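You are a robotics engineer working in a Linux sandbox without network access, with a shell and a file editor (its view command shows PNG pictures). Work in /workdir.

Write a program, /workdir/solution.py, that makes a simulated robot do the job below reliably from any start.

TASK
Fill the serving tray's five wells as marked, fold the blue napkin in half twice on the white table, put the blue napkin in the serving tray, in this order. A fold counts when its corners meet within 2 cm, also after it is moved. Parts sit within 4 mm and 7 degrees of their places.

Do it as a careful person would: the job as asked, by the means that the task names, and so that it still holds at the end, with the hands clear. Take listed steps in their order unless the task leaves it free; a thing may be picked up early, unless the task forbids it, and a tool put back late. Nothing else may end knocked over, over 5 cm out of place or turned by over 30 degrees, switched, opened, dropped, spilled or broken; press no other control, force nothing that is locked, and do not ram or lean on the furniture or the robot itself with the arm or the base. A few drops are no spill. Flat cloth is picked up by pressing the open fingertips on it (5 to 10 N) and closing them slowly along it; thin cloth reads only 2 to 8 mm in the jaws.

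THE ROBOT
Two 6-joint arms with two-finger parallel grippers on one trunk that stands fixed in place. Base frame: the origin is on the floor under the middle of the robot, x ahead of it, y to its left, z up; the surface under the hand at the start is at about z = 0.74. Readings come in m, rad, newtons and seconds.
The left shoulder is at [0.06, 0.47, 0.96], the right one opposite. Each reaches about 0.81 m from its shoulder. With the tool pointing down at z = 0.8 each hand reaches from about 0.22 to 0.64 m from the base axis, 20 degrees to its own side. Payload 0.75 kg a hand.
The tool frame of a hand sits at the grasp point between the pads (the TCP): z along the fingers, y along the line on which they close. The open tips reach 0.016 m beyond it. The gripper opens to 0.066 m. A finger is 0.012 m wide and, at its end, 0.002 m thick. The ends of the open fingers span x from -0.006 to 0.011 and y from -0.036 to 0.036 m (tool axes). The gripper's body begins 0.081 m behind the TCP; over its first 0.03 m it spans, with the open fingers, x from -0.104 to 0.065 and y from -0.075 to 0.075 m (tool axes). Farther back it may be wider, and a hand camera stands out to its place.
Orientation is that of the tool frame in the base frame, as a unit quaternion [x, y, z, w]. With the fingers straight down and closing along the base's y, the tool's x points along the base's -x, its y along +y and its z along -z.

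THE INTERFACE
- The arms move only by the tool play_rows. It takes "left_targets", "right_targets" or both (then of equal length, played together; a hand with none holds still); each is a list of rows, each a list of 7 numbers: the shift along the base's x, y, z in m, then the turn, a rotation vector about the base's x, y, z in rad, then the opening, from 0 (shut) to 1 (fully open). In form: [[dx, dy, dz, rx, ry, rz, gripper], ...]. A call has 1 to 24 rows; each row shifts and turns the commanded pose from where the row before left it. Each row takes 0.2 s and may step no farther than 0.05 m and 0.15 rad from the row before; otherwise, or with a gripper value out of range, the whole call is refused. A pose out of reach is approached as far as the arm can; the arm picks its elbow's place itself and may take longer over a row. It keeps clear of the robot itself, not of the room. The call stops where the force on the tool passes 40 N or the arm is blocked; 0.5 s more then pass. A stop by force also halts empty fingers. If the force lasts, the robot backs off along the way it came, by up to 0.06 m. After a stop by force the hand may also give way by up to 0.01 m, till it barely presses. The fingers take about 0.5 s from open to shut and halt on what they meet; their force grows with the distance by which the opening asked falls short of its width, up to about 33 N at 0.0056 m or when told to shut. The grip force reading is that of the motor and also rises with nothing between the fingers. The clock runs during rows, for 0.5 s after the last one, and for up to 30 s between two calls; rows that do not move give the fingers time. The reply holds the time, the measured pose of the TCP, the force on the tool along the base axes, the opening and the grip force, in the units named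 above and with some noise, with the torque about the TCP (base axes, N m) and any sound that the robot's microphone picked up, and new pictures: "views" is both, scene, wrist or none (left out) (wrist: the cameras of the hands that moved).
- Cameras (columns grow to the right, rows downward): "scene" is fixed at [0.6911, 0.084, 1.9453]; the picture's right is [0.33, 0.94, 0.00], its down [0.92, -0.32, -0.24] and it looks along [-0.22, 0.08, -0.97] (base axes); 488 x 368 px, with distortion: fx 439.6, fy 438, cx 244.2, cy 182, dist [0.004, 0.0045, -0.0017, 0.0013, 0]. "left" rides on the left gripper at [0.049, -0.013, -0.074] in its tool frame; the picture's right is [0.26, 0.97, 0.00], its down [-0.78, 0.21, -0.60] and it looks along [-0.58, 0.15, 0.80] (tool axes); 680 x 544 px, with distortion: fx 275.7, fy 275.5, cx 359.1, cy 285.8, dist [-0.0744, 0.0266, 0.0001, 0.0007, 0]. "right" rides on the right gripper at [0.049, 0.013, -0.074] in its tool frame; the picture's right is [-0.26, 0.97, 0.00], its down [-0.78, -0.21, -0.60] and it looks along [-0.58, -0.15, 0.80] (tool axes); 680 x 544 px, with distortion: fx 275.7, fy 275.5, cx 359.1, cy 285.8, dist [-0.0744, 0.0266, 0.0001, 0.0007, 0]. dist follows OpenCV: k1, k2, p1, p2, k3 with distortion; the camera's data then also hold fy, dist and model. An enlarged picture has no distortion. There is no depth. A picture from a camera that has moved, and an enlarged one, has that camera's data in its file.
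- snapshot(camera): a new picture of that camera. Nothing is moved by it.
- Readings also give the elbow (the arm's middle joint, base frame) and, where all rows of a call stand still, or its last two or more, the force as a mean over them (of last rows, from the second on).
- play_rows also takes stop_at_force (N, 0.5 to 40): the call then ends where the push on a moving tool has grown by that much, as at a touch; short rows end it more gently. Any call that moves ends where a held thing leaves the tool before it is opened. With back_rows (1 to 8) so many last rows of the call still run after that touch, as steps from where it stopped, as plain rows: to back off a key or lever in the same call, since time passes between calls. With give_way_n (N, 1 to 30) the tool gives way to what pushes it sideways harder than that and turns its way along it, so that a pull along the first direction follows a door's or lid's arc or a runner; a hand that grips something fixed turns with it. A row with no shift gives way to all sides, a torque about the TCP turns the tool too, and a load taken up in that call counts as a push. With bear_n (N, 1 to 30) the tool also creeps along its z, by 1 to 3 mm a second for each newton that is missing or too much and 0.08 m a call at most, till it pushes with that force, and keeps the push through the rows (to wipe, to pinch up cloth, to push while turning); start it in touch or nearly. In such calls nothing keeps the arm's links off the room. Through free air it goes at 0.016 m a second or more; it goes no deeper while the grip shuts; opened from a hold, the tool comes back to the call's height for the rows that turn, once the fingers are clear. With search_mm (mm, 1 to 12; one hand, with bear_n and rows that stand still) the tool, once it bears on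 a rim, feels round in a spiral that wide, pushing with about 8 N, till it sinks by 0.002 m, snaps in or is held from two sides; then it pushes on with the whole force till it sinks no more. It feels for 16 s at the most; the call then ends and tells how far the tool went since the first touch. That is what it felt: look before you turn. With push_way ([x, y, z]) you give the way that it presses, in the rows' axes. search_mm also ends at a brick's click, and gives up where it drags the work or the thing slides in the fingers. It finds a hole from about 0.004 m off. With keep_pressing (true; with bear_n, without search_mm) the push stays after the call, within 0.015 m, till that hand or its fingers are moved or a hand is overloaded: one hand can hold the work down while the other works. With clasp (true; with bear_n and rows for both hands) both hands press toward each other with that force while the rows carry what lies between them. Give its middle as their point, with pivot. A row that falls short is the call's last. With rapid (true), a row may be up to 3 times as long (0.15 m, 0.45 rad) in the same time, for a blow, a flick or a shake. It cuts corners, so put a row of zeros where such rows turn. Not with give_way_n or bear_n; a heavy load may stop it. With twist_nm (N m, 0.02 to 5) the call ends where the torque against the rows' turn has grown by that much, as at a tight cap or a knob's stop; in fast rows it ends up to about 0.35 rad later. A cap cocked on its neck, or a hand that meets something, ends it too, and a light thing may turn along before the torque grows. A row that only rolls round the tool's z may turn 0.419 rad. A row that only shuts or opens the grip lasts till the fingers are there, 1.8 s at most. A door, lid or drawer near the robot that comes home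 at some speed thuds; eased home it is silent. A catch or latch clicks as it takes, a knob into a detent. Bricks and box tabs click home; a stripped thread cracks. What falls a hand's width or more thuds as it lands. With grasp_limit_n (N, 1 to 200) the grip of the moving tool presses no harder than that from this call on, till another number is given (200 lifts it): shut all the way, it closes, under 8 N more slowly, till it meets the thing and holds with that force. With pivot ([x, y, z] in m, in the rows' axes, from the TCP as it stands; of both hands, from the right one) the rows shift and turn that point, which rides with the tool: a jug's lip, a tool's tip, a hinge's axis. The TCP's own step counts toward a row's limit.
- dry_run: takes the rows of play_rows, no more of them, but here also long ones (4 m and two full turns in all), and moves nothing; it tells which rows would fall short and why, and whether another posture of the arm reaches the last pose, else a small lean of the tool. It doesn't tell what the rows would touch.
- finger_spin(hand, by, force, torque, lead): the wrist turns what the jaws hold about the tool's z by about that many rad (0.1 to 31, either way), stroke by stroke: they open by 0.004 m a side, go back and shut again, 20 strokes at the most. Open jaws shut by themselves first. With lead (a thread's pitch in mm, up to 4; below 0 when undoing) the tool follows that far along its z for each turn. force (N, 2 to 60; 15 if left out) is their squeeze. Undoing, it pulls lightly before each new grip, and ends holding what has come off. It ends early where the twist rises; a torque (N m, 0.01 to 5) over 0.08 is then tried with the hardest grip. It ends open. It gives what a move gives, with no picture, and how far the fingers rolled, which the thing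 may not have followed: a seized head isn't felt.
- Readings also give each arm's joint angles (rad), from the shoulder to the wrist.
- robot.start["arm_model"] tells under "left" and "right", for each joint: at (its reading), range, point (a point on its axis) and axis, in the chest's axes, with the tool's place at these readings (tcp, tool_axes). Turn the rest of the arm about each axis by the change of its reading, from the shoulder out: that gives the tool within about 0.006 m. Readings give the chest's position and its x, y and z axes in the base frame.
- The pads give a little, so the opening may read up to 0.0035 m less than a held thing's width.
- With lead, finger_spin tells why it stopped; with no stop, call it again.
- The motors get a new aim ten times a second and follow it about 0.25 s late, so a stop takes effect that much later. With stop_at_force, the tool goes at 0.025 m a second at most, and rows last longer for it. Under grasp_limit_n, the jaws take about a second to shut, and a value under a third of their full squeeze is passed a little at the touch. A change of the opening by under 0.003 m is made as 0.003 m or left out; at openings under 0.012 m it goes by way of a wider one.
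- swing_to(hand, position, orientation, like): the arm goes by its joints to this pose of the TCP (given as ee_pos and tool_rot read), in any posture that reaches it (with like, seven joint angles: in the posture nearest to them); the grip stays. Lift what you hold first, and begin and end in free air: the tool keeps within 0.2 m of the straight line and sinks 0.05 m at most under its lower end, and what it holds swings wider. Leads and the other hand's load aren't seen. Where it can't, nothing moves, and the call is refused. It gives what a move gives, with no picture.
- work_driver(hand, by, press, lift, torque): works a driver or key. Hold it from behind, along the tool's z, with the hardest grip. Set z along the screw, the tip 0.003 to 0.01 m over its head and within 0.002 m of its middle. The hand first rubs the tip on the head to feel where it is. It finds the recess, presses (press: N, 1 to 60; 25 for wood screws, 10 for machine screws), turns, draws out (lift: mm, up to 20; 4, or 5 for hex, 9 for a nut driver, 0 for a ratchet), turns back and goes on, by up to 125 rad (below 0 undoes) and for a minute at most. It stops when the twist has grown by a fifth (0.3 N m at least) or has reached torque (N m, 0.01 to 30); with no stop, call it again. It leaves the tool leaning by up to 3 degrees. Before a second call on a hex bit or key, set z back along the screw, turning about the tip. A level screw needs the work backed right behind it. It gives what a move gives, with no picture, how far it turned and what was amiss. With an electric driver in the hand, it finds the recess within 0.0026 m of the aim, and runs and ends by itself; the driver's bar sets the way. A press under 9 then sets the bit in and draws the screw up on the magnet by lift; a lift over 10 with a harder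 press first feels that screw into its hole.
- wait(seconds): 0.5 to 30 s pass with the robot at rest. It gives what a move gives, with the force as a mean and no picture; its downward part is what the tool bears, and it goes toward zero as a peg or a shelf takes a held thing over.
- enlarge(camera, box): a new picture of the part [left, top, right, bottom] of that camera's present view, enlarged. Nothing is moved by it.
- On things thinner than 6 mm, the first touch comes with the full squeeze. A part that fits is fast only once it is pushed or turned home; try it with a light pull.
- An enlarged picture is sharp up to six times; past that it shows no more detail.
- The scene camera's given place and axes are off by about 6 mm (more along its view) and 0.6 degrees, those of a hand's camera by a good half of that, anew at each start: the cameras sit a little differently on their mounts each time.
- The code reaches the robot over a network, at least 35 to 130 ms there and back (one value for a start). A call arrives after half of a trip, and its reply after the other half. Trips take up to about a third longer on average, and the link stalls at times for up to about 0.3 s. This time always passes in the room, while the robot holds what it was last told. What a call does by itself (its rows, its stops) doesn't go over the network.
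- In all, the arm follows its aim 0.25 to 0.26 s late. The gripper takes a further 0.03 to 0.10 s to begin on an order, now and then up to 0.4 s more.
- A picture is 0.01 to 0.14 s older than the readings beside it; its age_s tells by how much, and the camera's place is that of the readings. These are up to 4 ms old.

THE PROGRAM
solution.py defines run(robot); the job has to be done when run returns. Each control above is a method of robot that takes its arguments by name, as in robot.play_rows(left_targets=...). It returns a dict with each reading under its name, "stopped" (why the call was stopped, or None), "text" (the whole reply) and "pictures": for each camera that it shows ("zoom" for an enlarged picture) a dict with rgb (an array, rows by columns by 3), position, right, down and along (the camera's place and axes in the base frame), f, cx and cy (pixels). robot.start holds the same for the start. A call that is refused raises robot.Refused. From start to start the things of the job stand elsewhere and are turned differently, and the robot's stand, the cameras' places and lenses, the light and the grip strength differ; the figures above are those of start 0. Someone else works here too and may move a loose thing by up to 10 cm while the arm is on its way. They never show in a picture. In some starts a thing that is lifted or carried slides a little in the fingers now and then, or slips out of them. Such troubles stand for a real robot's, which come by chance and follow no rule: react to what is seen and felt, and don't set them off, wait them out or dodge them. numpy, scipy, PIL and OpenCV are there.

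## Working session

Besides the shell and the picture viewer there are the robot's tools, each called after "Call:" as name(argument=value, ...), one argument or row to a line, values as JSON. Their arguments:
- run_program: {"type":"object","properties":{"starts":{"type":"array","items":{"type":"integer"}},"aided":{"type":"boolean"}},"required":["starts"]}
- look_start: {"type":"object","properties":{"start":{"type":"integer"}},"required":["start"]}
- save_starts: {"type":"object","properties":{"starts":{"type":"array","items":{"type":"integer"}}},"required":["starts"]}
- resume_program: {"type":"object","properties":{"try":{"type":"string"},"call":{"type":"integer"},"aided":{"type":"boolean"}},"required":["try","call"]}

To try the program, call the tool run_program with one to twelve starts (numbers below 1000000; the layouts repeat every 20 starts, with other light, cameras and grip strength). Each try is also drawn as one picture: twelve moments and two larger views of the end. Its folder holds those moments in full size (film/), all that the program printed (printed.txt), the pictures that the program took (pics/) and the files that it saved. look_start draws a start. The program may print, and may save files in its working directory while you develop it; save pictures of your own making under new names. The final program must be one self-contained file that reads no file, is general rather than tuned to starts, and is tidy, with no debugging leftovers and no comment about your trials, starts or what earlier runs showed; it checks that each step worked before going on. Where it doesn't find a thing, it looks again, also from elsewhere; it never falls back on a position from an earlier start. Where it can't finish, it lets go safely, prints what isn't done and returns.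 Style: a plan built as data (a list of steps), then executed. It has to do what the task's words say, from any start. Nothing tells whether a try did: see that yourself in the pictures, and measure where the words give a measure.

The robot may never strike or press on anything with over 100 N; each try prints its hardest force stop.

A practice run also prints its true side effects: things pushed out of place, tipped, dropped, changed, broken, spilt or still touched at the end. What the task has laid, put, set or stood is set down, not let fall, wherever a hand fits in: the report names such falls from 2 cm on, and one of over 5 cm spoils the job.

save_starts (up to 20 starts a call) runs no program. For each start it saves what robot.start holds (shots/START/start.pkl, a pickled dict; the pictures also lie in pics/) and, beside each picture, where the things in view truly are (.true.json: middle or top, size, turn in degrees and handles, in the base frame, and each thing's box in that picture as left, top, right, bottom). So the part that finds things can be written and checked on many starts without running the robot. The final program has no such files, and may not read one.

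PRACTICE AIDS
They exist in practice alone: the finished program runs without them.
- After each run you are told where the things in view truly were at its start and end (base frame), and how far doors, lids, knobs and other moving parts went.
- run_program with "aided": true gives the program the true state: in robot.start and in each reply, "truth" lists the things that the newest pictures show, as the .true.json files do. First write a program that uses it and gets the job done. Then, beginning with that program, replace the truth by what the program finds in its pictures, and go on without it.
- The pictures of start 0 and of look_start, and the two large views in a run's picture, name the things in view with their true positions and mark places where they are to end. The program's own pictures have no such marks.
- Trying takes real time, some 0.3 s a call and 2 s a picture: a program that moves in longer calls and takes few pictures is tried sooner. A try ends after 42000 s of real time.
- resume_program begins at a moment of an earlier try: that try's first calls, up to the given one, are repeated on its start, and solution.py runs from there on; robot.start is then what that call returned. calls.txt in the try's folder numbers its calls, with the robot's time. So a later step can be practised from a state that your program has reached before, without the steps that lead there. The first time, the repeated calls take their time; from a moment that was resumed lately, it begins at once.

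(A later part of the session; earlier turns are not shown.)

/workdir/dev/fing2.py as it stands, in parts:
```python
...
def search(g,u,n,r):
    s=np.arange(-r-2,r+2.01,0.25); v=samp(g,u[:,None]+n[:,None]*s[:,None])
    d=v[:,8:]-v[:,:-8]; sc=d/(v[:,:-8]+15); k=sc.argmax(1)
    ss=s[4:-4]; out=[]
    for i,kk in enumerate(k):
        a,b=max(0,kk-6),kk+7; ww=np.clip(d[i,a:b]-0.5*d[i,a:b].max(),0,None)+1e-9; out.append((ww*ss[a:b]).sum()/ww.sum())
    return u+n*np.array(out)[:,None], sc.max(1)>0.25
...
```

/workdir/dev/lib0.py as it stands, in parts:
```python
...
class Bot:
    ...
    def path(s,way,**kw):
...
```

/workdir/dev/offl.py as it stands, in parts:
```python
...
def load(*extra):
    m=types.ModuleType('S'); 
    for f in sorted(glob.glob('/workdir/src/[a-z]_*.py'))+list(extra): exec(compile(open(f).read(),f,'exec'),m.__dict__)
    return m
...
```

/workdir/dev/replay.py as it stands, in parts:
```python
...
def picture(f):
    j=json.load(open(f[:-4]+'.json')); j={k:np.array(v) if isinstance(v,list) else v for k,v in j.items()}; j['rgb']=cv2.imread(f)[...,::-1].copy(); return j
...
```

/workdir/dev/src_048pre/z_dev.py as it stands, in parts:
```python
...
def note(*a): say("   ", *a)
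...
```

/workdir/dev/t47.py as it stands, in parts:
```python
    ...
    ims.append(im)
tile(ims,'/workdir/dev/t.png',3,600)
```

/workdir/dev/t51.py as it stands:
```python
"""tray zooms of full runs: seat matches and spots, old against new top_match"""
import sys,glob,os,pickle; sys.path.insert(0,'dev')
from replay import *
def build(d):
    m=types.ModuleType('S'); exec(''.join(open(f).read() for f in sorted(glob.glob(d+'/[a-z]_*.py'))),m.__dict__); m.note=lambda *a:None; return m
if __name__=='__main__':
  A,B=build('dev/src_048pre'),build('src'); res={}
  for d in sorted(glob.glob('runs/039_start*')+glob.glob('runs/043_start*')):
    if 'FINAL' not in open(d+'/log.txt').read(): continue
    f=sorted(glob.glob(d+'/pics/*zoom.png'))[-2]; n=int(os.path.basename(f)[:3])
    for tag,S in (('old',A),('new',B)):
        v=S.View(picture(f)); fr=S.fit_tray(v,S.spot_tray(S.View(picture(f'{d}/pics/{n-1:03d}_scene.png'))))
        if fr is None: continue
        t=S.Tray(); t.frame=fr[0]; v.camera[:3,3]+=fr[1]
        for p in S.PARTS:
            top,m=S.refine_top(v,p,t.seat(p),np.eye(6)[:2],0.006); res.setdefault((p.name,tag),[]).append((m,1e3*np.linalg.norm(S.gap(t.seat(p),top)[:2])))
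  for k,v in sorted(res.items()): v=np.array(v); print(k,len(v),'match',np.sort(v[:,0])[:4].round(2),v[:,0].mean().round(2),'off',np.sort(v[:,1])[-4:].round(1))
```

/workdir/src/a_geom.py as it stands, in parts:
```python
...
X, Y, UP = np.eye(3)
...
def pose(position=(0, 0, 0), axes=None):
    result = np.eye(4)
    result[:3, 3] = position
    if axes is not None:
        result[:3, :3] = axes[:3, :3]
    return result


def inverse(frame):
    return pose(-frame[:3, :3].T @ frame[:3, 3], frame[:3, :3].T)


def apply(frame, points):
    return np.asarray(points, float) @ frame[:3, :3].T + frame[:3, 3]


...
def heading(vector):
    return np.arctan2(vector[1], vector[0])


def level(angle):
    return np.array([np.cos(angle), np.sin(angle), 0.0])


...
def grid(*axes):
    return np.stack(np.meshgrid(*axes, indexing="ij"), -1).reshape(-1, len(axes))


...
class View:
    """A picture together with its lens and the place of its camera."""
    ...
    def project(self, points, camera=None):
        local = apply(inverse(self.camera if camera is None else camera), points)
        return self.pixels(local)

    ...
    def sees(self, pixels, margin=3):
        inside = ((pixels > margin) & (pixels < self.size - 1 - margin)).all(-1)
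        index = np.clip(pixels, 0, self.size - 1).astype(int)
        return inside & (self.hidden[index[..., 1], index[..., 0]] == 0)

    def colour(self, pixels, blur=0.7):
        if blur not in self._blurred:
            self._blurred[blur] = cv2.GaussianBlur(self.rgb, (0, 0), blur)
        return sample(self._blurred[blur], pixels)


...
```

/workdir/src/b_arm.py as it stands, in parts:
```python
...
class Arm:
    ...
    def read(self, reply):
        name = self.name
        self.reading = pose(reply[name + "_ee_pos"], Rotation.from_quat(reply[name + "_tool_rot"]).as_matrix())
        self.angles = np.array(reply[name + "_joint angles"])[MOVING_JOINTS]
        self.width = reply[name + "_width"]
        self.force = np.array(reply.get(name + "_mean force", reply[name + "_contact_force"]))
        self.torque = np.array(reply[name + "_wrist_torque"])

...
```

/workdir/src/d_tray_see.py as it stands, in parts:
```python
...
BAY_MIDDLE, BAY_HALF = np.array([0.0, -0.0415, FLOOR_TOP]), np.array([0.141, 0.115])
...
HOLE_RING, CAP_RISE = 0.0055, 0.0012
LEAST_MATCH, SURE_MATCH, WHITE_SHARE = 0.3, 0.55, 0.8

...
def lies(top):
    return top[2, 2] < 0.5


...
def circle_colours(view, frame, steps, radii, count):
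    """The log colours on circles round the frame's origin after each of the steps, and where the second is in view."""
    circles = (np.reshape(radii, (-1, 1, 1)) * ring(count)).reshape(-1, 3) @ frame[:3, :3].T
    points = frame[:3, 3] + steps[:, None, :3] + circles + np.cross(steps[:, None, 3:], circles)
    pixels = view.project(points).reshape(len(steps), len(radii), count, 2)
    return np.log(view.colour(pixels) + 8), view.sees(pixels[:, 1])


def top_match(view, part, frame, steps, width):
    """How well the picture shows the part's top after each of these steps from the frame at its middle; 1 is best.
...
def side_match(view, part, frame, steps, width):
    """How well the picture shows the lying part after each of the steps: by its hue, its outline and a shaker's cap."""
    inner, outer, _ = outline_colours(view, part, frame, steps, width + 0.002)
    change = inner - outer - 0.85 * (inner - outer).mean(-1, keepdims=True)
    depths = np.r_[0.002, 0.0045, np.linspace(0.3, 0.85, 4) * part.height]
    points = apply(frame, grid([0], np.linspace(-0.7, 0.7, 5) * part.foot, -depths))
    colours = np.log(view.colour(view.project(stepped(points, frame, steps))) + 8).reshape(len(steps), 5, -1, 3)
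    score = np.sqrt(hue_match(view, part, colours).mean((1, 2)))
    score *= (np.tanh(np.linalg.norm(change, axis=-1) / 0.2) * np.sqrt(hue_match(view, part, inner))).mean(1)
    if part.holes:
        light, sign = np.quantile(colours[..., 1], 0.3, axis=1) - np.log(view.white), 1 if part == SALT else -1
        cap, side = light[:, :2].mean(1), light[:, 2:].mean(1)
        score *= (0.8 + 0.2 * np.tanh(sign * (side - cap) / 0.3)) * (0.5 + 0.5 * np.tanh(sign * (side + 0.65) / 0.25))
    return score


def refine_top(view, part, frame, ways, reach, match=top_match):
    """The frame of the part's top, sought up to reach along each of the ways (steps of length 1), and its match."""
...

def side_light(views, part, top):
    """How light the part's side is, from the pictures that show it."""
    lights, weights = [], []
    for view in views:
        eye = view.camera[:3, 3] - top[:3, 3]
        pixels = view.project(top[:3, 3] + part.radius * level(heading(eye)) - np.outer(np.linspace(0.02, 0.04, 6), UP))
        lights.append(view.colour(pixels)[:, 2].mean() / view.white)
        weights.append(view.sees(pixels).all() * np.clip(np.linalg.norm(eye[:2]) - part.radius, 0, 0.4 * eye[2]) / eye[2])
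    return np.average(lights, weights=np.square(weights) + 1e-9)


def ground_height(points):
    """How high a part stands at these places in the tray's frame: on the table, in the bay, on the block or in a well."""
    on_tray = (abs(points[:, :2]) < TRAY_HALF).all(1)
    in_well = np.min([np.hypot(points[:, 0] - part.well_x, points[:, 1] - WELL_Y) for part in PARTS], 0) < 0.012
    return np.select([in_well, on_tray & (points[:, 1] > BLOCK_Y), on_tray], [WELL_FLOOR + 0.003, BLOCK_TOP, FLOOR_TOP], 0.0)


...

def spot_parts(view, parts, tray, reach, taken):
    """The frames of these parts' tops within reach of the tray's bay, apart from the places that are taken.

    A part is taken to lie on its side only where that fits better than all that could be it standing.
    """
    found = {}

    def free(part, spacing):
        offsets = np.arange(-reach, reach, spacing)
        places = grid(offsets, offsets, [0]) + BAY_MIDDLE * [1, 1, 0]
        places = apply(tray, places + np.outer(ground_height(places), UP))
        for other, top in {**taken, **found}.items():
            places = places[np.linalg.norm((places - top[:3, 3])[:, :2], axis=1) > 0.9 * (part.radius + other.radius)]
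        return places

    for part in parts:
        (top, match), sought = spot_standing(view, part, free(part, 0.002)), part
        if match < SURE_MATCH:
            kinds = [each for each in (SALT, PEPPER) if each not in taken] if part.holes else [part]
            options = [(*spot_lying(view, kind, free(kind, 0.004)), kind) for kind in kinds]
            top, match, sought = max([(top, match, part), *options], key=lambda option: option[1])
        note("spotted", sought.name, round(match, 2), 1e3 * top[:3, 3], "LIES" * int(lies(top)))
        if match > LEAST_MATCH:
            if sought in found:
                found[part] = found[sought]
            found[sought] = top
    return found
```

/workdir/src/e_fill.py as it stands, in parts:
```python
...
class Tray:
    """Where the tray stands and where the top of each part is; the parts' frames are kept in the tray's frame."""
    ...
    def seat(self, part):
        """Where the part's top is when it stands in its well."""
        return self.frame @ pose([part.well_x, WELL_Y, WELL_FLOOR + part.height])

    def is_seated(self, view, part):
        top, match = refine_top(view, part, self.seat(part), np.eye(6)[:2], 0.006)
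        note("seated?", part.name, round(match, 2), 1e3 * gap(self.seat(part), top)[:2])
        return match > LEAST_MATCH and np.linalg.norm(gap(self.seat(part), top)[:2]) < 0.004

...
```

```bash
cd /workdir && python3 - <<'E'
import re
p='src/d_tray_see.py'; s=open(p).read()
s=s.replace("LEAST_MATCH, SURE_MATCH, WHITE_SHARE = 0.3, 0.55, 0.8","LEAST_MATCH, SURE_MATCH, WHITE_SHARE = 0.3, 0.58, 0.8")
old=s[s.index("    if part.holes:\n        light, sign"):s.index("    return score\n\n\ndef refine_top")]
new='''    if part.holes:
        light = np.quantile(colours[..., 1], 0.3, axis=1) - np.log(view.white)
        cap, side = light[:, :2].mean(1), light[:, 2:].mean(1)
        apart = np.tanh((side + 0.65) / 0.25)
        score *= (0.8 + 0.2 * np.tanh(np.sign(apart) * (side - cap) / 0.3)) * (0.5 + 0.5 * abs(apart))
'''
s=s.replace(old,new)
old=s[s.index("def side_light"):s.index("def ground_height")]
new='''def side_light(views, part, top):
    """How light the part's side is, from the pictures that show it."""
    lights, weights = [], []
    for view in views:
        eye = apply(inverse(top), view.camera[:3, 3])
        pixels = view.project(apply(top, part.radius * level(heading(eye)) - np.outer(np.linspace(0.02, 0.04, 6), UP)))
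        lights.append(view.colour(pixels)[:, 2].mean() / view.white)
        weights.append(view.sees(pixels).all() * np.clip((np.hypot(*eye[:2]) - part.radius) / np.linalg.norm(eye), 0, 0.37))
    return np.average(lights, weights=np.square(weights) + 1e-9)


'''
s=s.replace(old,new)
old=s[s.index("def spot_parts"):]
new='''def spot_parts(view, parts, tray, reach, taken):
    """The frames of these parts' tops within reach of the tray's bay, apart from the places that are taken.

    What surely stands is found first, then what surely lies, then what is only faintly seen to stand.
    """
    found = {}
    for spot, spacing, least in ((spot_standing, 0.002, SURE_MATCH), (spot_lying, 0.004, SURE_MATCH),
                                 (spot_standing, 0.002, LEAST_MATCH)):
        for part in [each for each in parts if each not in found]:
            offsets = np.arange(-reach, reach, spacing)
            places = grid(offsets, offsets, [0]) + BAY_MIDDLE * [1, 1, 0]
            places = apply(tray, places + np.outer(ground_height(places), UP))
            for other, top in {**taken, **found}.items():
                for point in apply(top, np.outer([0, -0.5, -1], UP * other.height))[:, :2]:
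                    places = places[np.linalg.norm(places[:, :2] - point, axis=1) > 0.9 * (part.radius + other.radius)]
            top, match = spot(view, part, places)
            note("spotted", part.name, spot.__name__, round(match, 2), match and 1e3 * top[:3, 3])
            if match > least:
                found[part] = top
    return found
'''
s=s.replace(old,new)
open(p,'w').write(s)
E
cat > dev/t56.py <<'E'
"""detection on the labelled zooms"""
import sys,time; sys.path.insert(0,'/workdir/dev')
from t51 import *
from multiprocessing import Pool
S=build('/workdir/src')
def one(z):
    v=S.View(picture(z['f'])); v.camera[:3,3]+=z['shift']; t=S.Tray(); t.frame=z['frame']; L=[]
    S.note=lambda *a:L.append(a); t0=time.time()
    tops={p:t.seat(p) for p in S.PARTS if t.is_seated(v,p)}; seated=set(tops)
    tops.update(S.spot_parts(v,[p for p in S.PARTS if p not in tops],t.frame,0.17,tops))
    loose=[p for p in (S.PEPPER,S.SALT) if p in tops and p not in seated]
    out={}
    for p in S.PARTS:
        c,tilt=z['truth'][p.name]; c=np.array(c)
        cands=[q for q in ((S.SALT,S.PEPPER) if p.holes else (p,)) if q in tops]
        es=[(np.linalg.norm(S.apply(tops[q],-S.UP*q.height/2)[:2]+z['off']-c[:2]),q) for q in cands]
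        if not es: out[p.name]=None; continue
        e,q=min(es,key=lambda x:x[0]); m=[a for a in L if a[1]==q.name and a[0]!='lying']
        out[p.name]=dict(e=e,lies=bool(S.lies(tops[q])),seated=q in seated,log=[(a[0] if a[0]!='spotted' else a[2][5:],a[2] if a[0]!='spotted' else a[3]) for a in m],light=S.side_light([v],q,tops[q]))
    return dict(z=z,out=out,t=time.time()-t0,L=L)
if __name__=='__main__':
    Z=pickle.load(open('dev/zooms.pkl','rb')); Z=[z for z in Z if __import__('re').search(sys.argv[1],z['f'])]
    with Pool(2) as p: R=p.map(one,Z,4)
    pickle.dump(R,open('dev/t56.pkl','wb'))
    print(len(R),'time',np.percentile([r['t'] for r in R],[50,90,100]).round(1))
    for r in R:
        for p in S.PARTS:
            o=r['out'][p.name]; c,tilt=r['z']['truth'][p.name]
            inwell=np.linalg.norm(S.apply(S.inverse(r['z']['frame']),np.array(c)-[*r['z']['off'],0])[:2]-[p.well_x,S.WELL_Y])<0.008 and tilt<7
            if o is None or o['e']>0.008 or o['lies']!=(tilt>40) or o['seated']!=inwell:
                print(r['z']['f'].split('runs/')[1],p.name,'truth',c,tilt,'inwell' if inwell else '',o and (round(1e3*o['e']),o['lies'],o['seated'],o['log']) or [a[2:4] for a in r['L'] if a[1]==p.name and a[0]=='spotted'])
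E
export OMP_NUM_THREADS=1 OPENBLAS_NUM_THREADS=1; time python3 dev/t56.py . | cut -c1-260
```

```text
330 time [ 3.4  6.9 12.1]
049_start11/pics/020_zoom.png juice glass truth [0.503, 0.487, 0.779] 76  (216, False, False, [('seated?', np.float64(0.25)), ('standing', np.float64(0.33)), ('lying', np.float64(0.56)), ('standing', np.float64(0.33))])
049_start11/pics/032_zoom.png juice glass truth [0.503, 0.486, 0.779] 77  (211, False, False, [('seated?', np.float64(0.25)), ('standing', np.float64(0.35)), ('lying', np.float64(0.56)), ('standing', np.float64(0.35))])
049_start11/pics/044_zoom.png juice glass truth [0.503, 0.486, 0.779] 77  (212, False, False, [('seated?', np.float64(0.24)), ('standing', np.float64(0.34)), ('lying', np.float64(0.56)), ('standing', np.float64(0.34))])
049_start11/pics/055_zoom.png juice glass truth [0.503, 0.486, 0.779] 77  (212, False, False, [('seated?', np.float64(0.24)), ('standing', np.float64(0.33)), ('lying', np.float64(0.56)), ('standing', np.float64(0.33))])
049_start11/pics/066_zoom.png juice glass truth [0.503, 0.486, 0.779] 77  (211, False, False, [('seated?', np.float64(0.26)), ('standing', np.float64(0.35)), ('lying', np.float64(0.56)), ('standing', np.float64(0.35))])
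049_start11/pics/077_zoom.png juice glass truth [0.504, 0.486, 0.779] 77  (215, False, False, [('seated?', np.float64(0.22)), ('standing', np.float64(0.35)), ('lying', np.float64(0.56)), ('standing', np.float64(0.35))])
049_start11/pics/088_zoom.png juice glass truth [0.504, 0.485, 0.779] 78  (214, False, False, [('seated?', np.float64(0.23)), ('standing', np.float64(0.35)), ('lying', np.float64(0.56)), ('standing', np.float64(0.35))])
049_start11/pics/099_zoom.png juice glass truth [0.504, 0.485, 0.778] 78  (214, False, False, [('seated?', np.float64(0.25)), ('standing', np.float64(0.35)), ('lying', np.float64(0.56)), ('standing', np.float64(0.35))])
049_start11/pics/109_zoom.png juice glass truth [0.504, 0.485, 0.778] 78  (214, False, False, [('seated?', np.float64(0.24)), ('standing', np.float64(0.34)), ('lying', np.float64(0.56)), ('standing', np.float64(0.34))])
049_start11/pics/127_zoom.png salt shaker truth [0.53, 0.289, 0.773] 0  (160, True, False, [('seated?', np.float64(0.13)), ('standing', np.float64(0.43)), ('lying', np.float64(0.61))])
049_start11/pics/143_zoom.png salt shaker truth [0.533, 0.287, 0.773] 0  (198, True, False, [('seated?', np.float64(0.13)), ('standing', np.float64(0.45)), ('lying', np.float64(0.61))])
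049_start11/pics/143_zoom.png pepper shaker truth [0.501, 0.297, 0.773] 0  (177, True, False, [('seated?', np.float64(0.13)), ('standing', np.float64(0.45)), ('lying', np.float64(0.61))])
049_start11/pics/143_zoom.png juice glass truth [0.488, 0.475, 0.772] 88  (198, True, False, [('seated?', np.float64(0.24)), ('standing', np.float64(0.36)), ('lying', np.float64(0.6))])
049_start11/pics/153_zoom.png salt shaker truth [0.533, 0.287, 0.773] 0  (197, True, False, [('seated?', np.float64(0.19)), ('standing', np.float64(0.47)), ('lying', np.float64(0.58))])
049_start11/pics/153_zoom.png pepper shaker truth [0.501, 0.297, 0.773] 0  (177, True, False, [('seated?', np.float64(0.19)), ('standing', np.float64(0.47)), ('lying', np.float64(0.58))])
049_start11/pics/153_zoom.png juice glass truth [0.49, 0.475, 0.773] 88  (198, True, False, [('seated?', np.float64(0.24)), ('standing', np.float64(0.37)), ('lying', np.float64(0.6))])
049_start14/pics/035_zoom.png salt shaker truth [0.583, 0.53, 0.771] 59  (15, True, False, [('seated?', np.float64(0.01)), ('standing', np.float64(0.43)), ('lying', np.float64(0.69))])
049_start17/pics/019_zoom.png juice glass truth [0.601, 0.294, 0.792] 41  (9, True, False, [('seated?', np.float64(0.19)), ('standing', np.float64(0.29)), ('lying', np.float64(0.63))])
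049_start4/pics/152_zoom.png juice glass truth [0.503, 0.223, 0.786] 62  [('spot_standing', np.float64(0.28)), ('spot_lying', np.float64(0.47)), ('spot_standing', np.float64(0.28))]
049_start4/pics/167_zoom.png juice glass truth [0.514, 0.213, 0.786] 0  (287, True, False, [('seated?', np.float64(0.18)), ('standing', np.float64(0.31)), ('lying', np.float64(0.58))])
049_start4/pics/189_zoom.png juice glass truth [0.496, 0.214, 0.786] 0  (283, False, False, [('seated?', np.float64(0.19)), ('standing', np.float64(0.31)), ('lying', np.float64(0.55)), ('standing', np.float64(0.31))])
049_start4/pics/199_zoom.png juice glass truth [0.499, 0.212, 0.786] 0  [('spot_standing', np.float64(0.29)), ('spot_lying', np.float64(0.56)), ('spot_standing', np.float64(0.29))]
049_start4/pics/211_zoom.png juice glass truth [0.499, 0.212, 0.786] 0  [('spot_standing', np.float64(0.28)), ('spot_lying', np.float64(0.56)), ('spot_standing', np.float64(0.28))]
049_start4/pics/223_zoom.png juice glass truth [0.499, 0.212, 0.786] 0  [('spot_standing', np.float64(0.29)), ('spot_lying', np.float64(0.56)), ('spot_standing', np.float64(0.29))]
049_start4/pics/235_zoom.png juice glass truth [0.499, 0.211, 0.786] 0  (282, False, False, [('seated?', np.float64(0.18)), ('standing', np.float64(0.3)), ('lying', np.float64(0.56)), ('standing', np.float64(0.3))])
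049_start4/pics/247_zoom.png juice glass truth [0.498, 0.21, 0.786] 0  [('spot_standing', np.float64(0.28)), ('spot_lying', np.float64(0.55)), ('spot_standing', np.float64(0.28))]
049_start5/pics/019_zoom.png juice glass truth [0.448, 0.509, 0.781] 72  [('spot_standing', np.float64(0.28)), ('spot_lying', np.float64(0.54)), ('spot_standing', np.float64(0.28))]
049_start5/pics/035_zoom.png juice glass truth [0.448, 0.509, 0.781] 72  [('spot_standing', np.float64(0.29)), ('spot_lying', np.float64(0.53)), ('spot_standing', np.float64(0.29))]
049_start5/pics/053_zoom.png juice glass truth [0.448, 0.509, 0.781] 72  [('spot_standing', np.float64(0.31)), ('spot_lying', np.float64(0.53)), ('spot_standing', np.float64(0.27))]
049_start5/pics/074_zoom.png juice glass truth [0.448, 0.509, 0.781] 72  (55, False, False, [('seated?', np.float64(0.11)), ('standing', np.float64(0.3)), ('lying', np.float64(0.53)), ('standing', np.float64(0.3))])
049_start5/pics/089_zoom.png juice glass truth [0.448, 0.509, 0.781] 72  [('spot_standing', np.float64(0.29)), ('spot_lying', np.float64(0.53)), ('spot_standing', np.float64(0.29))]
049_start5/pics/105_zoom.png juice glass truth [0.448, 0.509, 0.781] 72  [('spot_standing', np.float64(0.28)), ('spot_lying', np.float64(0.53)), ('spot_standing', np.float64(0.28))]
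049_start5/pics/122_zoom.png juice glass truth [0.448, 0.509, 0.781] 72  [('spot_standing', np.float64(0.28)), ('spot_lying', np.float64(0.53)), ('spot_standing', np.float64(0.28))]
049_start7/pics/022_zoom.png pepper shaker truth [0.374, 0.486, 0.762] 90  (209, False, False, [('seated?', np.float64(0.19)), ('standing', np.float64(0.78))])
049_start7/pics/040_zoom.png pepper shaker truth [0.425, 0.487, 0.778] 0  (166, False, False, [('seated?', np.float64(0.2)), ('standing', np.float64(0.77))])
049_start7/pics/054_zoom.png pepper shaker truth [0.425, 0.487, 0.778] 0  (166, False, False, [('seated?', np.float64(0.19)), ('standing', np.float64(0.78))])
049_start7/pics/068_zoom.png pepper shaker truth [0.425, 0.487, 0.778] 0  (166, False, False, [('seated?', np.float64(0.19)), ('standing', np.float64(0.77))])
049_start7/pics/081_zoom.png pepper shaker truth [0.425, 0.487, 0.778] 0  (166, False, False, [('seated?', np.float64(0.19)), ('standing', np.float64(0.78))])
049_start7/pics/094_zoom.png pepper shaker truth [0.425, 0.487, 0.778] 0  (166, False, False, [('seated?', np.float64(0.19)), ('standing', np.float64(0.77))])
049_start7/pics/107_zoom.png pepper shaker truth [0.425, 0.487, 0.778] 0  (166, False, False, [('seated?', np.float64(0.19)), ('standing', np.float64(0.78))])
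049_start7/pics/119_zoom.png pepper shaker truth [0.425, 0.487, 0.778] 0  (166, False, False, [('seated?', np.float64(0.19)), ('standing', np.float64(0.78))])
049_start7/pics/131_zoom.png pepper shaker truth [0.425, 0.487, 0.778] 0  (166, False, False, [('seated?', np.float64(0.19)), ('standing', np.float64(0.77))])
049_start7/pics/152_zoom.png pepper shaker truth [0.391, 0.457, 0.762] 91  (181, False, False, [('seated?', np.float64(0.2)), ('standing', np.float64(0.78))])
049_start7/pics/168_zoom.png pepper shaker truth [0.461, 0.367, 0.778] 0  (101, False, False, [('seated?', np.float64(0.19)), ('standing', np.float64(0.78))])
049_start7/pics/180_zoom.png pepper shaker truth [0.461, 0.367, 0.778] 0  (101, False, False, [('seated?', np.float64(0.2)), ('standing', np.float64(0.78))])
049_start7/pics/192_zoom.png pepper shaker truth [0.461, 0.367, 0.778] 0  (101, False, False, [('seated?', np.float64(0.19)), ('standing', np.float64(0.78))])
049_start7/pics/204_zoom.png pepper shaker truth [0.461, 0.367, 0.778] 0  (101, False, False, [('seated?', np.float64(0.19)), ('standing', np.float64(0.78))])
049_start7/pics/216_zoom.png pepper shaker truth [0.461, 0.367, 0.778] 0  (101, False, False, [('seated?', np.float64(0.19)), ('standing', np.float64(0.78))])
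049_start7/pics/228_zoom.png pepper shaker truth [0.461, 0.367, 0.778] 0  (101, False, False, [('seated?', np.float64(0.2)), ('standing', np.float64(0.78))])
049_start7/pics/240_zoom.png pepper shaker truth [0.461, 0.367, 0.778] 0  (101, False, False, [('seated?', np.float64(0.19)), ('standing', np.float64(0.78))])
049_start7/pics/252_zoom.png pepper shaker truth [0.461, 0.367, 0.778] 0  (101, False, False, [('seated?', np.float64(0.19)), ('standing', np.float64(0.78))])
049_start7/pics/271_zoom.png pepper shaker truth [0.461, 0.366, 0.778] 0  (101, False, False, [('seated?', np.float64(0.19)), ('standing', np.float64(0.78))])
049_start7/pics/282_zoom.png pepper shaker truth [0.461, 0.366, 0.778] 0  (101, False, False, [('seated?', np.float64(0.19)), ('standing', np.float64(0.78))])
049_start7/pics/293_zoom.png pepper shaker truth [0.461, 0.366, 0.778] 0  (101, False, False, [('seated?', np.float64(0.19)), ('standing', np.float64(0.78))])
049_start7/pics/304_zoom.png pepper shaker truth [0.461, 0.366, 0.778] 0  (101, False, False, [('seated?', np.float64(0.2)), ('standing', np.float64(0.78))])
049_start7/pics/315_zoom.png pepper shaker truth [0.461, 0.366, 0.778] 0  (101, False, False, [('seated?', np.float64(0.19)), ('standing', np.float64(0.78))])
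049_start7/pics/326_zoom.png pepper shaker truth [0.461, 0.366, 0.778] 0  (101, False, False, [('seated?', np.float64(0.19)), ('standing', np.float64(0.77))])
049_start7/pics/337_zoom.png pepper shaker truth [0.461, 0.366, 0.778] 0  (101, False, False, [('seated?', np.float64(0.19)), ('standing', np.float64(0.78))])
049_start7/pics/348_zoom.png pepper shaker truth [0.461, 0.366, 0.778] 0  (101, False, False, [('seated?', np.float64(0.19)), ('standing', np.float64(0.78))])
049_start7/pics/359_zoom.png pepper shaker truth [0.461, 0.366, 0.778] 0  (101, False, False, [('seated?', np.float64(0.19)), ('standing', np.float64(0.78))])
043_start60/pics/003_zoom.png butter pot truth [0.668, 0.272, 0.767] 0  (2, True, False, [('seated?', np.float64(0.01)), ('standing', np.float64(0.57)), ('lying', np.float64(0.62))])
043_start60/pics/028_zoom.png butter pot truth [0.671, 0.271, 0.767] 0  (3, True, False, [('seated?', np.float64(0.01)), ('standing', np.float64(0.56)), ('lying', np.float64(0.63))])
043_start60/pics/050_zoom.png butter pot truth [0.676, 0.27, 0.767] 0  (1, True, False, [('seated?', np.float64(0.01)), ('standing', np.float64(0.57)), ('lying', np.float64(0.62))])
043_start68/pics/162_zoom.png dip pot truth [0.584, 0.389, 0.781] 0 inwell (18, True, False, [('seated?', np.float64(0.18)), ('standing', np.float64(0.15)), ('lying', np.float64(0.63))])
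043_start68/pics/162_zoom.png juice glass truth [0.589, 0.458, 0.798] 0 inwell (401, False, False, [('seated?', np.float64(0.0)), ('standing', np.float64(0.3)), ('lying', np.float64(0.56)), ('standing', np.float64(0.3))])
039_start40/pics/067_zoom.png dip pot truth [0.438, 0.307, 0.785] 12  [('spot_standing', np.float64(0.12)), ('spot_lying', np.float64(0.57)), ('spot_standing', np.float64(0.12))]
039_start40/pics/090_zoom.png dip pot truth [0.437, 0.308, 0.787] 20  (2, True, False, [('seated?', np.float64(0.32)), ('standing', np.float64(0.18)), ('lying', np.float64(0.64))])
039_start40/pics/099_zoom.png dip pot truth [0.437, 0.308, 0.787] 20  (2, True, False, [('seated?', np.float64(0.32)), ('standing', np.float64(0.18)), ('lying', np.float64(0.64))])
039_start41/pics/174_zoom.png juice glass truth [0.667, 0.486, 0.812] 0  [('spot_standing', np.float64(0.28)), ('spot_lying', np.float64(0.5)), ('spot_standing', np.float64(0.28))]
039_start41/pics/181_zoom.png juice glass truth [0.667, 0.486, 0.812] 0  [('spot_standing', np.float64(0.28)), ('spot_lying', np.float64(0.5)), ('spot_standing', np.float64(0.28))]
039_start41/pics/188_zoom.png juice glass truth [0.667, 0.486, 0.812] 0  [('spot_standing', np.float64(0.27)), ('spot_lying', np.float64(0.5)), ('spot_standing', np.float64(0.27))]
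039_start41/pics/195_zoom.png juice glass truth [0.667, 0.486, 0.812] 0  [('spot_standing', np.float64(0.28)), ('spot_lying', np.float64(0.49)), ('spot_standing', np.float64(0.28))]
039_start41/pics/205_zoom.png juice glass truth [0.667, 0.486, 0.812] 0  [('spot_standing', np.float64(0.28)), ('spot_lying', np.float64(0.49)), ('spot_standing', np.float64(0.28))]
039_start41/pics/283_zoom.png juice glass truth [0.667, 0.486, 0.812] 0  [('spot_standing', np.float64(0.26)), ('spot_lying', np.float64(0.49)), ('spot_standing', np.float64(0.26))]
039_start41/pics/299_zoom.png juice glass truth [0.667, 0.486, 0.812] 0  (359, False, False, [('seated?', np.float64(0.23)), ('standing', np.float64(0.31)), ('lying', np.float64(0.56)), ('standing', np.float64(0.31))])
039_start41/pics/302_zoom.png juice glass truth [0.667, 0.486, 0.812] 0  [('spot_standing', np.float64(0.29)), ('spot_lying', np.float64(0.56)), ('spot_standing', np.float64(0.29))]
039_start43/pics/073_zoom.png pepper shaker truth [0.232, 0.569, 0.988] 41  (397, False, False, [('seated?', np.float64(0.04)), ('standing', np.float64(0.4)), ('lying', np.float64(0.47)), ('standing', np.float64(0.4))])
039_start43/pics/098_zoom.png pepper shaker truth [0.232, 0.569, 0.99] 37  (397, False, False, [('seated?', np.float64(0.07)), ('standing', np.float64(0.41)), ('lying', np.float64(0.48)), ('standing', np.float64(0.41))])
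039_start43/pics/123_zoom.png pepper shaker truth [0.231, 0.573, 0.993] 40  (399, False, False, [('seated?', np.float64(0.06)), ('standing', np.float64(0.4)), ('lying', np.float64(0.48)), ('standing', np.float64(0.4))])
039_start43/pics/146_zoom.png pepper shaker truth [0.232, 0.574, 0.994] 40  (399, False, False, [('seated?', np.float64(0.04)), ('standing', np.float64(0.41)), ('lying', np.float64(0.47)), ('standing', np.float64(0.41))])
039_start43/pics/169_zoom.png pepper shaker truth [0.231, 0.569, 0.993] 42  (398, False, False, [('seated?', np.float64(0.05)), ('standing', np.float64(0.4)), ('lying', np.float64(0.48)), ('standing', np.float64(0.4))])
039_start43/pics/192_zoom.png pepper shaker truth [0.233, 0.567, 1.001] 39  (397, False, False, [('seated?', np.float64(0.05)), ('standing', np.float64(0.4)), ('lying', np.float64(0.48)), ('standing', np.float64(0.4))])
039_start43/pics/279_zoom.png juice glass truth [0.682, 0.515, 0.812] 0  (284, False, False, [('seated?', np.float64(0.16)), ('standing', np.float64(0.32)), ('lying', np.float64(0.47)), ('standing', np.float64(0.32))])
039_start43/pics/285_zoom.png juice glass truth [0.682, 0.515, 0.812] 0  (285, False, False, [('seated?', np.float64(0.1)), ('standing', np.float64(0.32)), ('lying', np.float64(0.47)), ('standing', np.float64(0.32))])
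039_start43/pics/381_zoom.png pepper shaker truth [0.532, 0.452, 0.76] 90  (92, False, False, [('seated?', np.float64(0.06)), ('standing', np.float64(0.38)), ('lying', np.float64(0.5)), ('standing', np.float64(0.38))])
039_start47/pics/181_zoom.png salt shaker truth [0.382, 0.269, 0.788] 26  (18, False, False, [('seated?', np.float64(0.43)), ('standing', np.float64(0.35)), ('lying', np.float64(0.55)), ('standing', np.float64(0.35))])
039_start47/pics/184_zoom.png salt shaker truth [0.382, 0.269, 0.788] 26  (18, False, False, [('seated?', np.float64(0.44)), ('standing', np.float64(0.35)), ('lying', np.float64(0.57)), ('standing', np.float64(0.35))])
039_start49/pics/204_zoom.png juice glass truth [0.577, 0.456, 0.798] 0 inwell (367, False, False, [('seated?', np.float64(0.0)), ('standing', np.float64(0.35)), ('lying', np.float64(0.56)), ('standing', np.float64(0.35))])
039_start58/pics/027_zoom.png butter pot truth [0.509, 0.501, 0.783] 15  (28, True, False, [('seated?', np.float64(0.48)), ('standing', np.float64(0.5)), ('lying', np.float64(0.59))])
real	9m32.202s
user	17m7.659s
sys	1m42.364s
```

```bash
cd /workdir && cat > dev/mont.py <<'E'
import sys,cv2,numpy as np
cols,w=int(sys.argv[1]),int(sys.argv[2]); T=[]
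for f in sys.argv[3:]:
    r,n=f.split('/'); im=cv2.imread(f'/workdir/runs/{r.replace("_","_start")}/pics/{n if "_" in n else n+"_zoom"}.png'); im=cv2.resize(im,(w,int(w*im.shape[0]/im.shape[1])),interpolation=cv2.INTER_AREA)
    t=np.zeros((w,w,3),np.uint8); t[:min(w,im.shape[0])]=im[:w]; cv2.putText(t,f,(4,14),0,0.5,(0,0,255),1); T.append(t)
T+=[0*T[0]]*(-len(T)%cols); cv2.imwrite('/workdir/dev/t.png',np.vstack([np.hstack(T[i:i+cols]) for i in range(0,len(T),cols)]))
E
python3 dev/mont.py 3 480 049_11/143 049_4/199 049_7/022 043_60/003 043_68/162 039_43/381 039_41/174 049_5/019 039_49/204
```

```text
(no output)
```

View /workdir/dev/t.png

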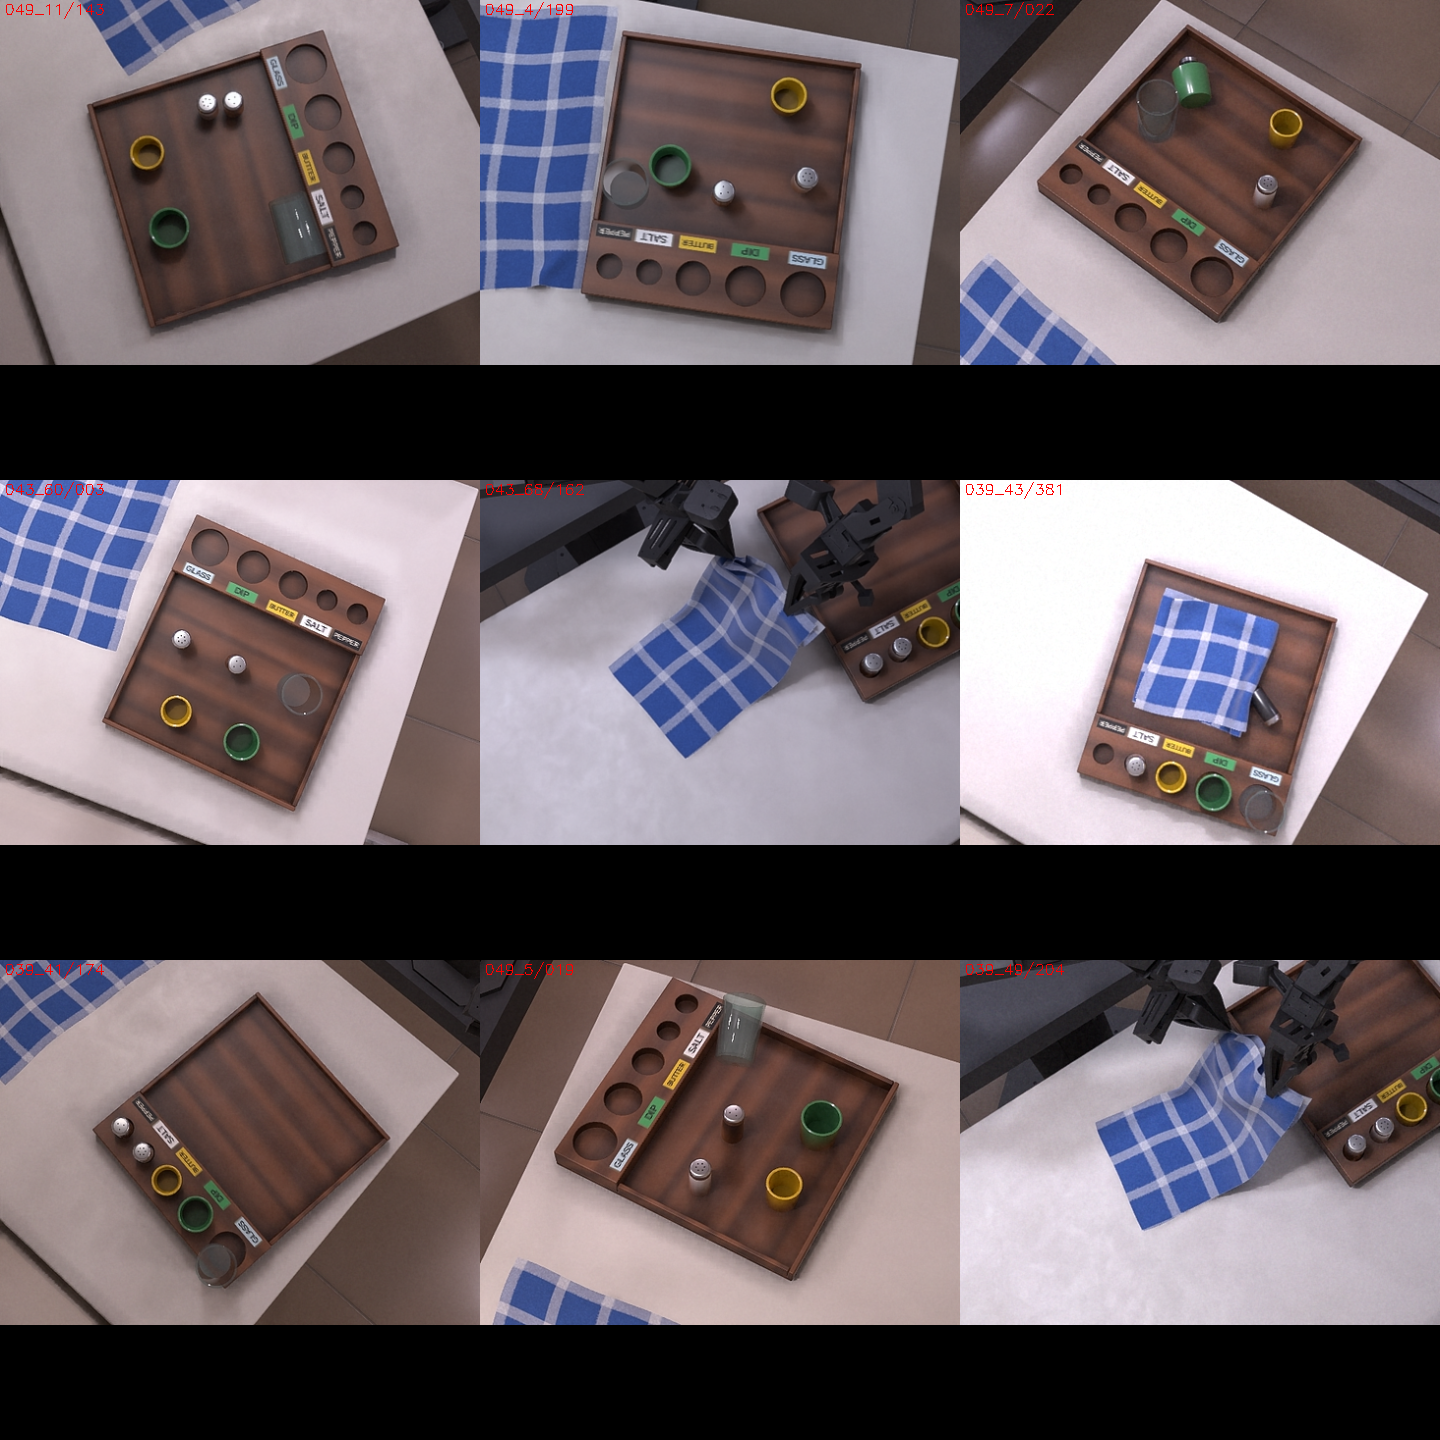

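```bash
cd /workdir && cat > dev/t57.py <<'E'
import sys,time; sys.path.insert(0,'/workdir/dev')
from t51 import *
S=build('/workdir/src'); np.set_printoptions(precision=2,suppress=True,linewidth=250)
Z=pickle.load(open('dev/zooms.pkl','rb'))
for key,name in (('049_start11/pics/143','salt shaker'),('049_start11/pics/143','pepper shaker'),('043_start60/pics/003','butter pot')):
    z=next(z for z in Z if key in z['f']); v=S.View(picture(z['f'])); v.camera[:3,3]+=z['shift']; p=next(p for p in S.PARTS if p.name==name)
    c=np.array(z['truth'][name][0])-[*z['off'],0]; c[2]=0.746+p.height
    top,m=S.refine_top(v,p,S.pose(c),np.eye(6)[:2],0.008); print(key,name,m,1e3*(top[:3,3]-c),v.whites)
    w=0.0008; radii=p.radius+np.array([-w,w]); col,_=S.circle_colours(v,top,np.zeros((1,6)),radii,12); print((np.exp(col[0])-8).round().astype(int).tolist())
    for w in (0.0014,0.001,0.0008): print(w,S.top_match(v,p,top,np.zeros((1,6)),w))
E
python3 dev/t57.py
```

```text
049_start11/pics/143 salt shaker 0.45122547774450944 [-0.55  0.1   0.  ] [181. 169. 174.]
[[[80, 68, 69], [87, 74, 70], [68, 57, 57], [73, 62, 65], [78, 66, 70], [86, 77, 83], [139, 129, 138], [118, 109, 115], [114, 105, 110], [104, 95, 98], [92, 82, 83], [82, 71, 73]], [[79, 66, 65], [72, 57, 50], [50, 38, 36], [58, 44, 44], [65, 48, 47], [74, 62, 64], [103, 88, 91], [101, 87, 88], [101, 87, 89], [95, 82, 83], [87, 75, 75], [83, 70, 71]]]
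0.0014 [0.66]
0.001 [0.53]
0.0008 [0.45]
049_start11/pics/143 pepper shaker 0.4618097279704522 [0.3 0.1 0. ] [181. 169. 174.]
[[[79, 68, 68], [66, 51, 50], [59, 44, 43], [68, 55, 54], [80, 65, 68], [99, 90, 96], [162, 153, 161], [158, 153, 159], [149, 144, 150], [116, 108, 113], [97, 86, 87], [79, 68, 68]], [[87, 73, 72], [57, 41, 36], [47, 29, 25], [51, 35, 33], [66, 45, 43], [82, 67, 69], [106, 93, 96], [110, 98, 101], [105, 96, 101], [95, 85, 88], [100, 84, 82], [95, 80, 80]]]
0.0014 [0.62]
0.001 [0.53]
0.0008 [0.46]
043_start60/pics/003 butter pot 0.566848515504907 [-1.5 -0.1  0. ] [234. 220. 227.]
[[[198, 163, 88], [203, 166, 92], [201, 159, 78], [186, 146, 71], [170, 131, 68], [183, 151, 90], [181, 148, 89], [186, 152, 92], [195, 158, 86], [188, 148, 78], [203, 162, 89], [191, 151, 81]], [[111, 84, 44], [107, 79, 43], [105, 73, 33], [96, 64, 25], [109, 78, 45], [106, 79, 48], [108, 80, 51], [104, 75, 45], [124, 91, 51], [132, 96, 54], [128, 95, 53], [126, 95, 54]]]
0.0014 [0.65]
0.001 [0.6]
0.0008 [0.57]
```

```bash
cd /workdir && cat > dev/t58.py <<'E'
"""raw candidates: true and false standing/lying scores, in and out of the bay"""
import sys,time; sys.path.insert(0,'/workdir/dev')
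from t51 import *
from multiprocessing import Pool
S=build('/workdir/src')
def one(a):
    z,name=a; p=next(p for p in S.PARTS if p.name==name)
    v=S.View(picture(z['f'])); v.camera[:3,3]+=z['shift']; tray=z['frame']; out=[]
    c,tilt=z['truth'][name]; c=np.array(c)-[*z['off'],0]
    for spot,spacing in ((S.spot_standing,0.002),(S.spot_lying,0.004)):
        o=np.arange(-0.17,0.17,spacing); loc=S.grid(o,o,[0])+S.BAY_MIDDLE*[1,1,0]; pl=S.apply(tray,loc+np.outer(S.ground_height(loc),S.UP))
        bay=(abs(loc-S.BAY_MIDDLE)[:,:2]<S.BAY_HALF-0.5*p.foot).all(1); ok=np.ones(len(pl),bool)
        for q in S.PARTS:
            if q!=p: ok&=np.linalg.norm(pl[:,:2]-np.array(z['truth'][q.name][0])[:2]+z['off'],axis=1)>0.9*(p.radius+q.radius)+0.02*(z['truth'][q.name][1]>40)
        for tag,m in (('bay',bay),('out',~bay)):
            top,s=spot(v,p,pl[m&ok])
            if top is None: continue
            e=np.linalg.norm(S.apply(top,-S.UP*p.height/2)[:2]-c[:2])
            s2=S.top_match(v,p,top,np.zeros((1,6)),0.0015)[0] if spot is S.spot_standing else s
            out.append((z['f'].split('runs/')[1].replace('start','').replace('pics/','')[:-9],name,tilt,spot.__name__[5:],tag,e,s,s2))
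    return out
if __name__=='__main__':
    Z=pickle.load(open('dev/zooms.pkl','rb')); jobs=[]; seen=set()
    for z in Z:
        if not (('049' in z['f']) or z['call']==3): continue
        for p in S.PARTS:
            c,tilt=z['truth'][p.name]; key=(z['f'].split('/pics')[0],p.name,tuple(np.round(np.array(c)*50)),tilt>40)
            loc=S.apply(S.inverse(z['frame']),c)
            if key in seen or (loc[1]>0.1 and tilt<10) or (tilt<10 and z['call']==3 and p in (S.DIP,S.PEPPER)): continue
            seen.add(key); jobs.append((z,p.name))
    print(len(jobs),flush=True)
    with Pool(2) as p: R=sum(p.map(one,jobs,4),[])
    pickle.dump(R,open('dev/t58.pkl','wb'))
E
cat > dev/t58b.py <<'E'
import pickle,numpy as np
R=pickle.load(open('dev/t58.pkl','rb')); np.set_printoptions(precision=2,linewidth=200)
for names in (('juice glass',),('dip pot','butter pot'),('salt shaker','pepper shaker')):
    print(names)
    for kind in ('standing','lying'):
        r=[x for x in R if x[1] in names and x[3]==kind]; true=lambda x:x[5]<0.016 and (x[2]>40)==(kind=='lying')
        best={}
        for x in r:
            if true(x): best[x[:2]]=max(best.get(x[:2],x),x,key=lambda y:y[7])
        t=sorted(best.values(),key=lambda x:x[7]); print('  true',kind,len(t),[(x[0],x[2],round(float(x[6]),2),round(float(x[7]),2)) for x in t[:5]],'median',round(np.median([x[7] for x in t]),2))
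        for tag in ('bay','out'):
            f=sorted([x for x in r if not true(x) and x[4]==tag and not (x[5]<0.04 and (x[2]>40)==(kind=='lying'))],key=lambda x:-x[7]); print('  false',kind,tag,len(f),[(x[0],x[2],round(1e3*x[5]),round(float(x[6]),2),round(float(x[7]),2)) for x in f[:4]])
E
export OMP_NUM_THREADS=1 OPENBLAS_NUM_THREADS=1; time python3 dev/t58.py; python3 dev/t58b.py
```

```text
223
('juice glass',)
  true standing 39 [('049_4/179', 0, 0.41, 0.36), ('049_4/003', 0, 0.46, 0.45), ('049_3/003', 0, 0.49, 0.51), ('039_41/003', 0, 0.48, 0.53), ('039_57/003', 0, 0.6, 0.66)] median 0.8
  false standing bay 11 [('049_4/152', 62, 302, 0.32, 0.39), ('049_4/167', 0, 283, 0.32, 0.39), ('049_4/247', 0, 283, 0.28, 0.38), ('049_7/271', 88, 37, 0.29, 0.38)]
  false standing out 50 [('049_7/003', 0, 129, 0.41, 0.49), ('049_7/271', 88, 83, 0.41, 0.47), ('049_5/003', 0, 88, 0.33, 0.41), ('039_46/003', 0, 196, 0.32, 0.41)]
  true lying 7 [('049_5/019', 72, 0.54, 0.54), ('049_11/127', 88, 0.6, 0.6), ('049_17/019', 41, 0.63, 0.63), ('049_7/271', 88, 0.7, 0.7), ('049_10/136', 88, 0.73, 0.73)] median 0.7
  false lying bay 43 [('049_4/179', 0, 25, 0.55, 0.55), ('049_4/247', 0, 25, 0.55, 0.55), ('049_4/167', 0, 24, 0.55, 0.55), ('039_57/003', 0, 200, 0.53, 0.53)]
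  false lying out 49 [('049_4/167', 0, 287, 0.58, 0.58), ('043_60/003', 0, 243, 0.56, 0.56), ('049_11/020', 76, 236, 0.56, 0.56), ('049_11/127', 88, 218, 0.56, 0.56)]
('dip pot', 'butter pot')
  true standing 61 [('043_60/003', 0, 0.57, 0.67), ('049_14/035', 0, 0.63, 0.71), ('049_7/003', 0, 0.64, 0.72), ('049_3/019', 0, 0.58, 0.73), ('049_17/003', 0, 0.62, 0.73)] median 0.8
  false standing bay 12 [('049_9/146', 86, 5, 0.18, 0.23), ('049_18/101', 86, 9, 0.19, 0.22), ('049_0/053', 86, 2, 0.16, 0.22), ('049_0/035', 86, 4, 0.14, 0.21)]
  false standing out 73 [('049_1/003', 0, 199, 0.15, 0.19), ('039_40/003', 0, 193, 0.12, 0.18), ('039_59/003', 0, 190, 0.15, 0.18), ('043_62/003', 0, 197, 0.14, 0.17)]
  true lying 8 [('049_18/101', 86, 0.83, 0.83), ('049_9/146', 86, 0.87, 0.87), ('049_4/152', 87, 0.88, 0.88), ('049_10/088', 87, 0.89, 0.89), ('049_3/156', 86, 0.9, 0.9)] median 0.9
  false lying bay 61 [('049_0/003', 0, 4, 0.64, 0.64), ('049_10/019', 0, 4, 0.63, 0.63), ('049_10/003', 0, 3, 0.62, 0.62), ('043_60/003', 0, 2, 0.62, 0.62)]
  false lying out 73 [('043_68/003', 0, 224, 0.41, 0.41), ('043_61/003', 0, 223, 0.41, 0.41), ('043_64/003', 0, 222, 0.4, 0.4), ('049_14/035', 0, 214, 0.4, 0.4)]
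('salt shaker', 'pepper shaker')
  true standing 66 [('049_11/003', 0, 0.43, 0.6), ('049_11/143', 0, 0.46, 0.64), ('049_11/143', 0, 0.45, 0.68), ('039_57/003', 0, 0.51, 0.72), ('049_11/020', 0, 0.58, 0.79)] median 0.89
  false standing bay 34 [('049_3/036', 90, 15, 0.54, 0.65), ('049_18/019', 63, 16, 0.51, 0.64), ('049_5/035', 90, 11, 0.51, 0.64), ('049_18/055', 90, 15, 0.51, 0.62)]
  false standing out 100 [('039_47/003', 0, 110, 0.44, 0.6), ('049_7/003', 0, 121, 0.44, 0.59), ('049_4/021', 90, 115, 0.43, 0.59), ('049_7/168', 0, 145, 0.44, 0.59)]
  true lying 29 [('049_11/127', 90, 0.61, 0.61), ('049_5/089', 90, 0.62, 0.62), ('049_5/105', 90, 0.62, 0.62), ('049_18/143', 90, 0.63, 0.63), ('049_4/021', 90, 0.65, 0.65)] median 0.72
  false lying bay 71 [('049_1/207', 0, 129, 0.54, 0.54), ('049_1/003', 0, 18, 0.53, 0.53), ('049_11/143', 0, 29, 0.52, 0.52), ('049_1/068', 0, 22, 0.52, 0.52)]
  false lying out 98 [('049_5/019', 0, 181, 0.55, 0.55), ('049_5/035', 90, 154, 0.55, 0.55), ('049_5/105', 90, 173, 0.55, 0.55), ('049_5/053', 90, 269, 0.55, 0.55)]
real	3m49.610s
user	7m14.048s
sys	0m16.380s
```

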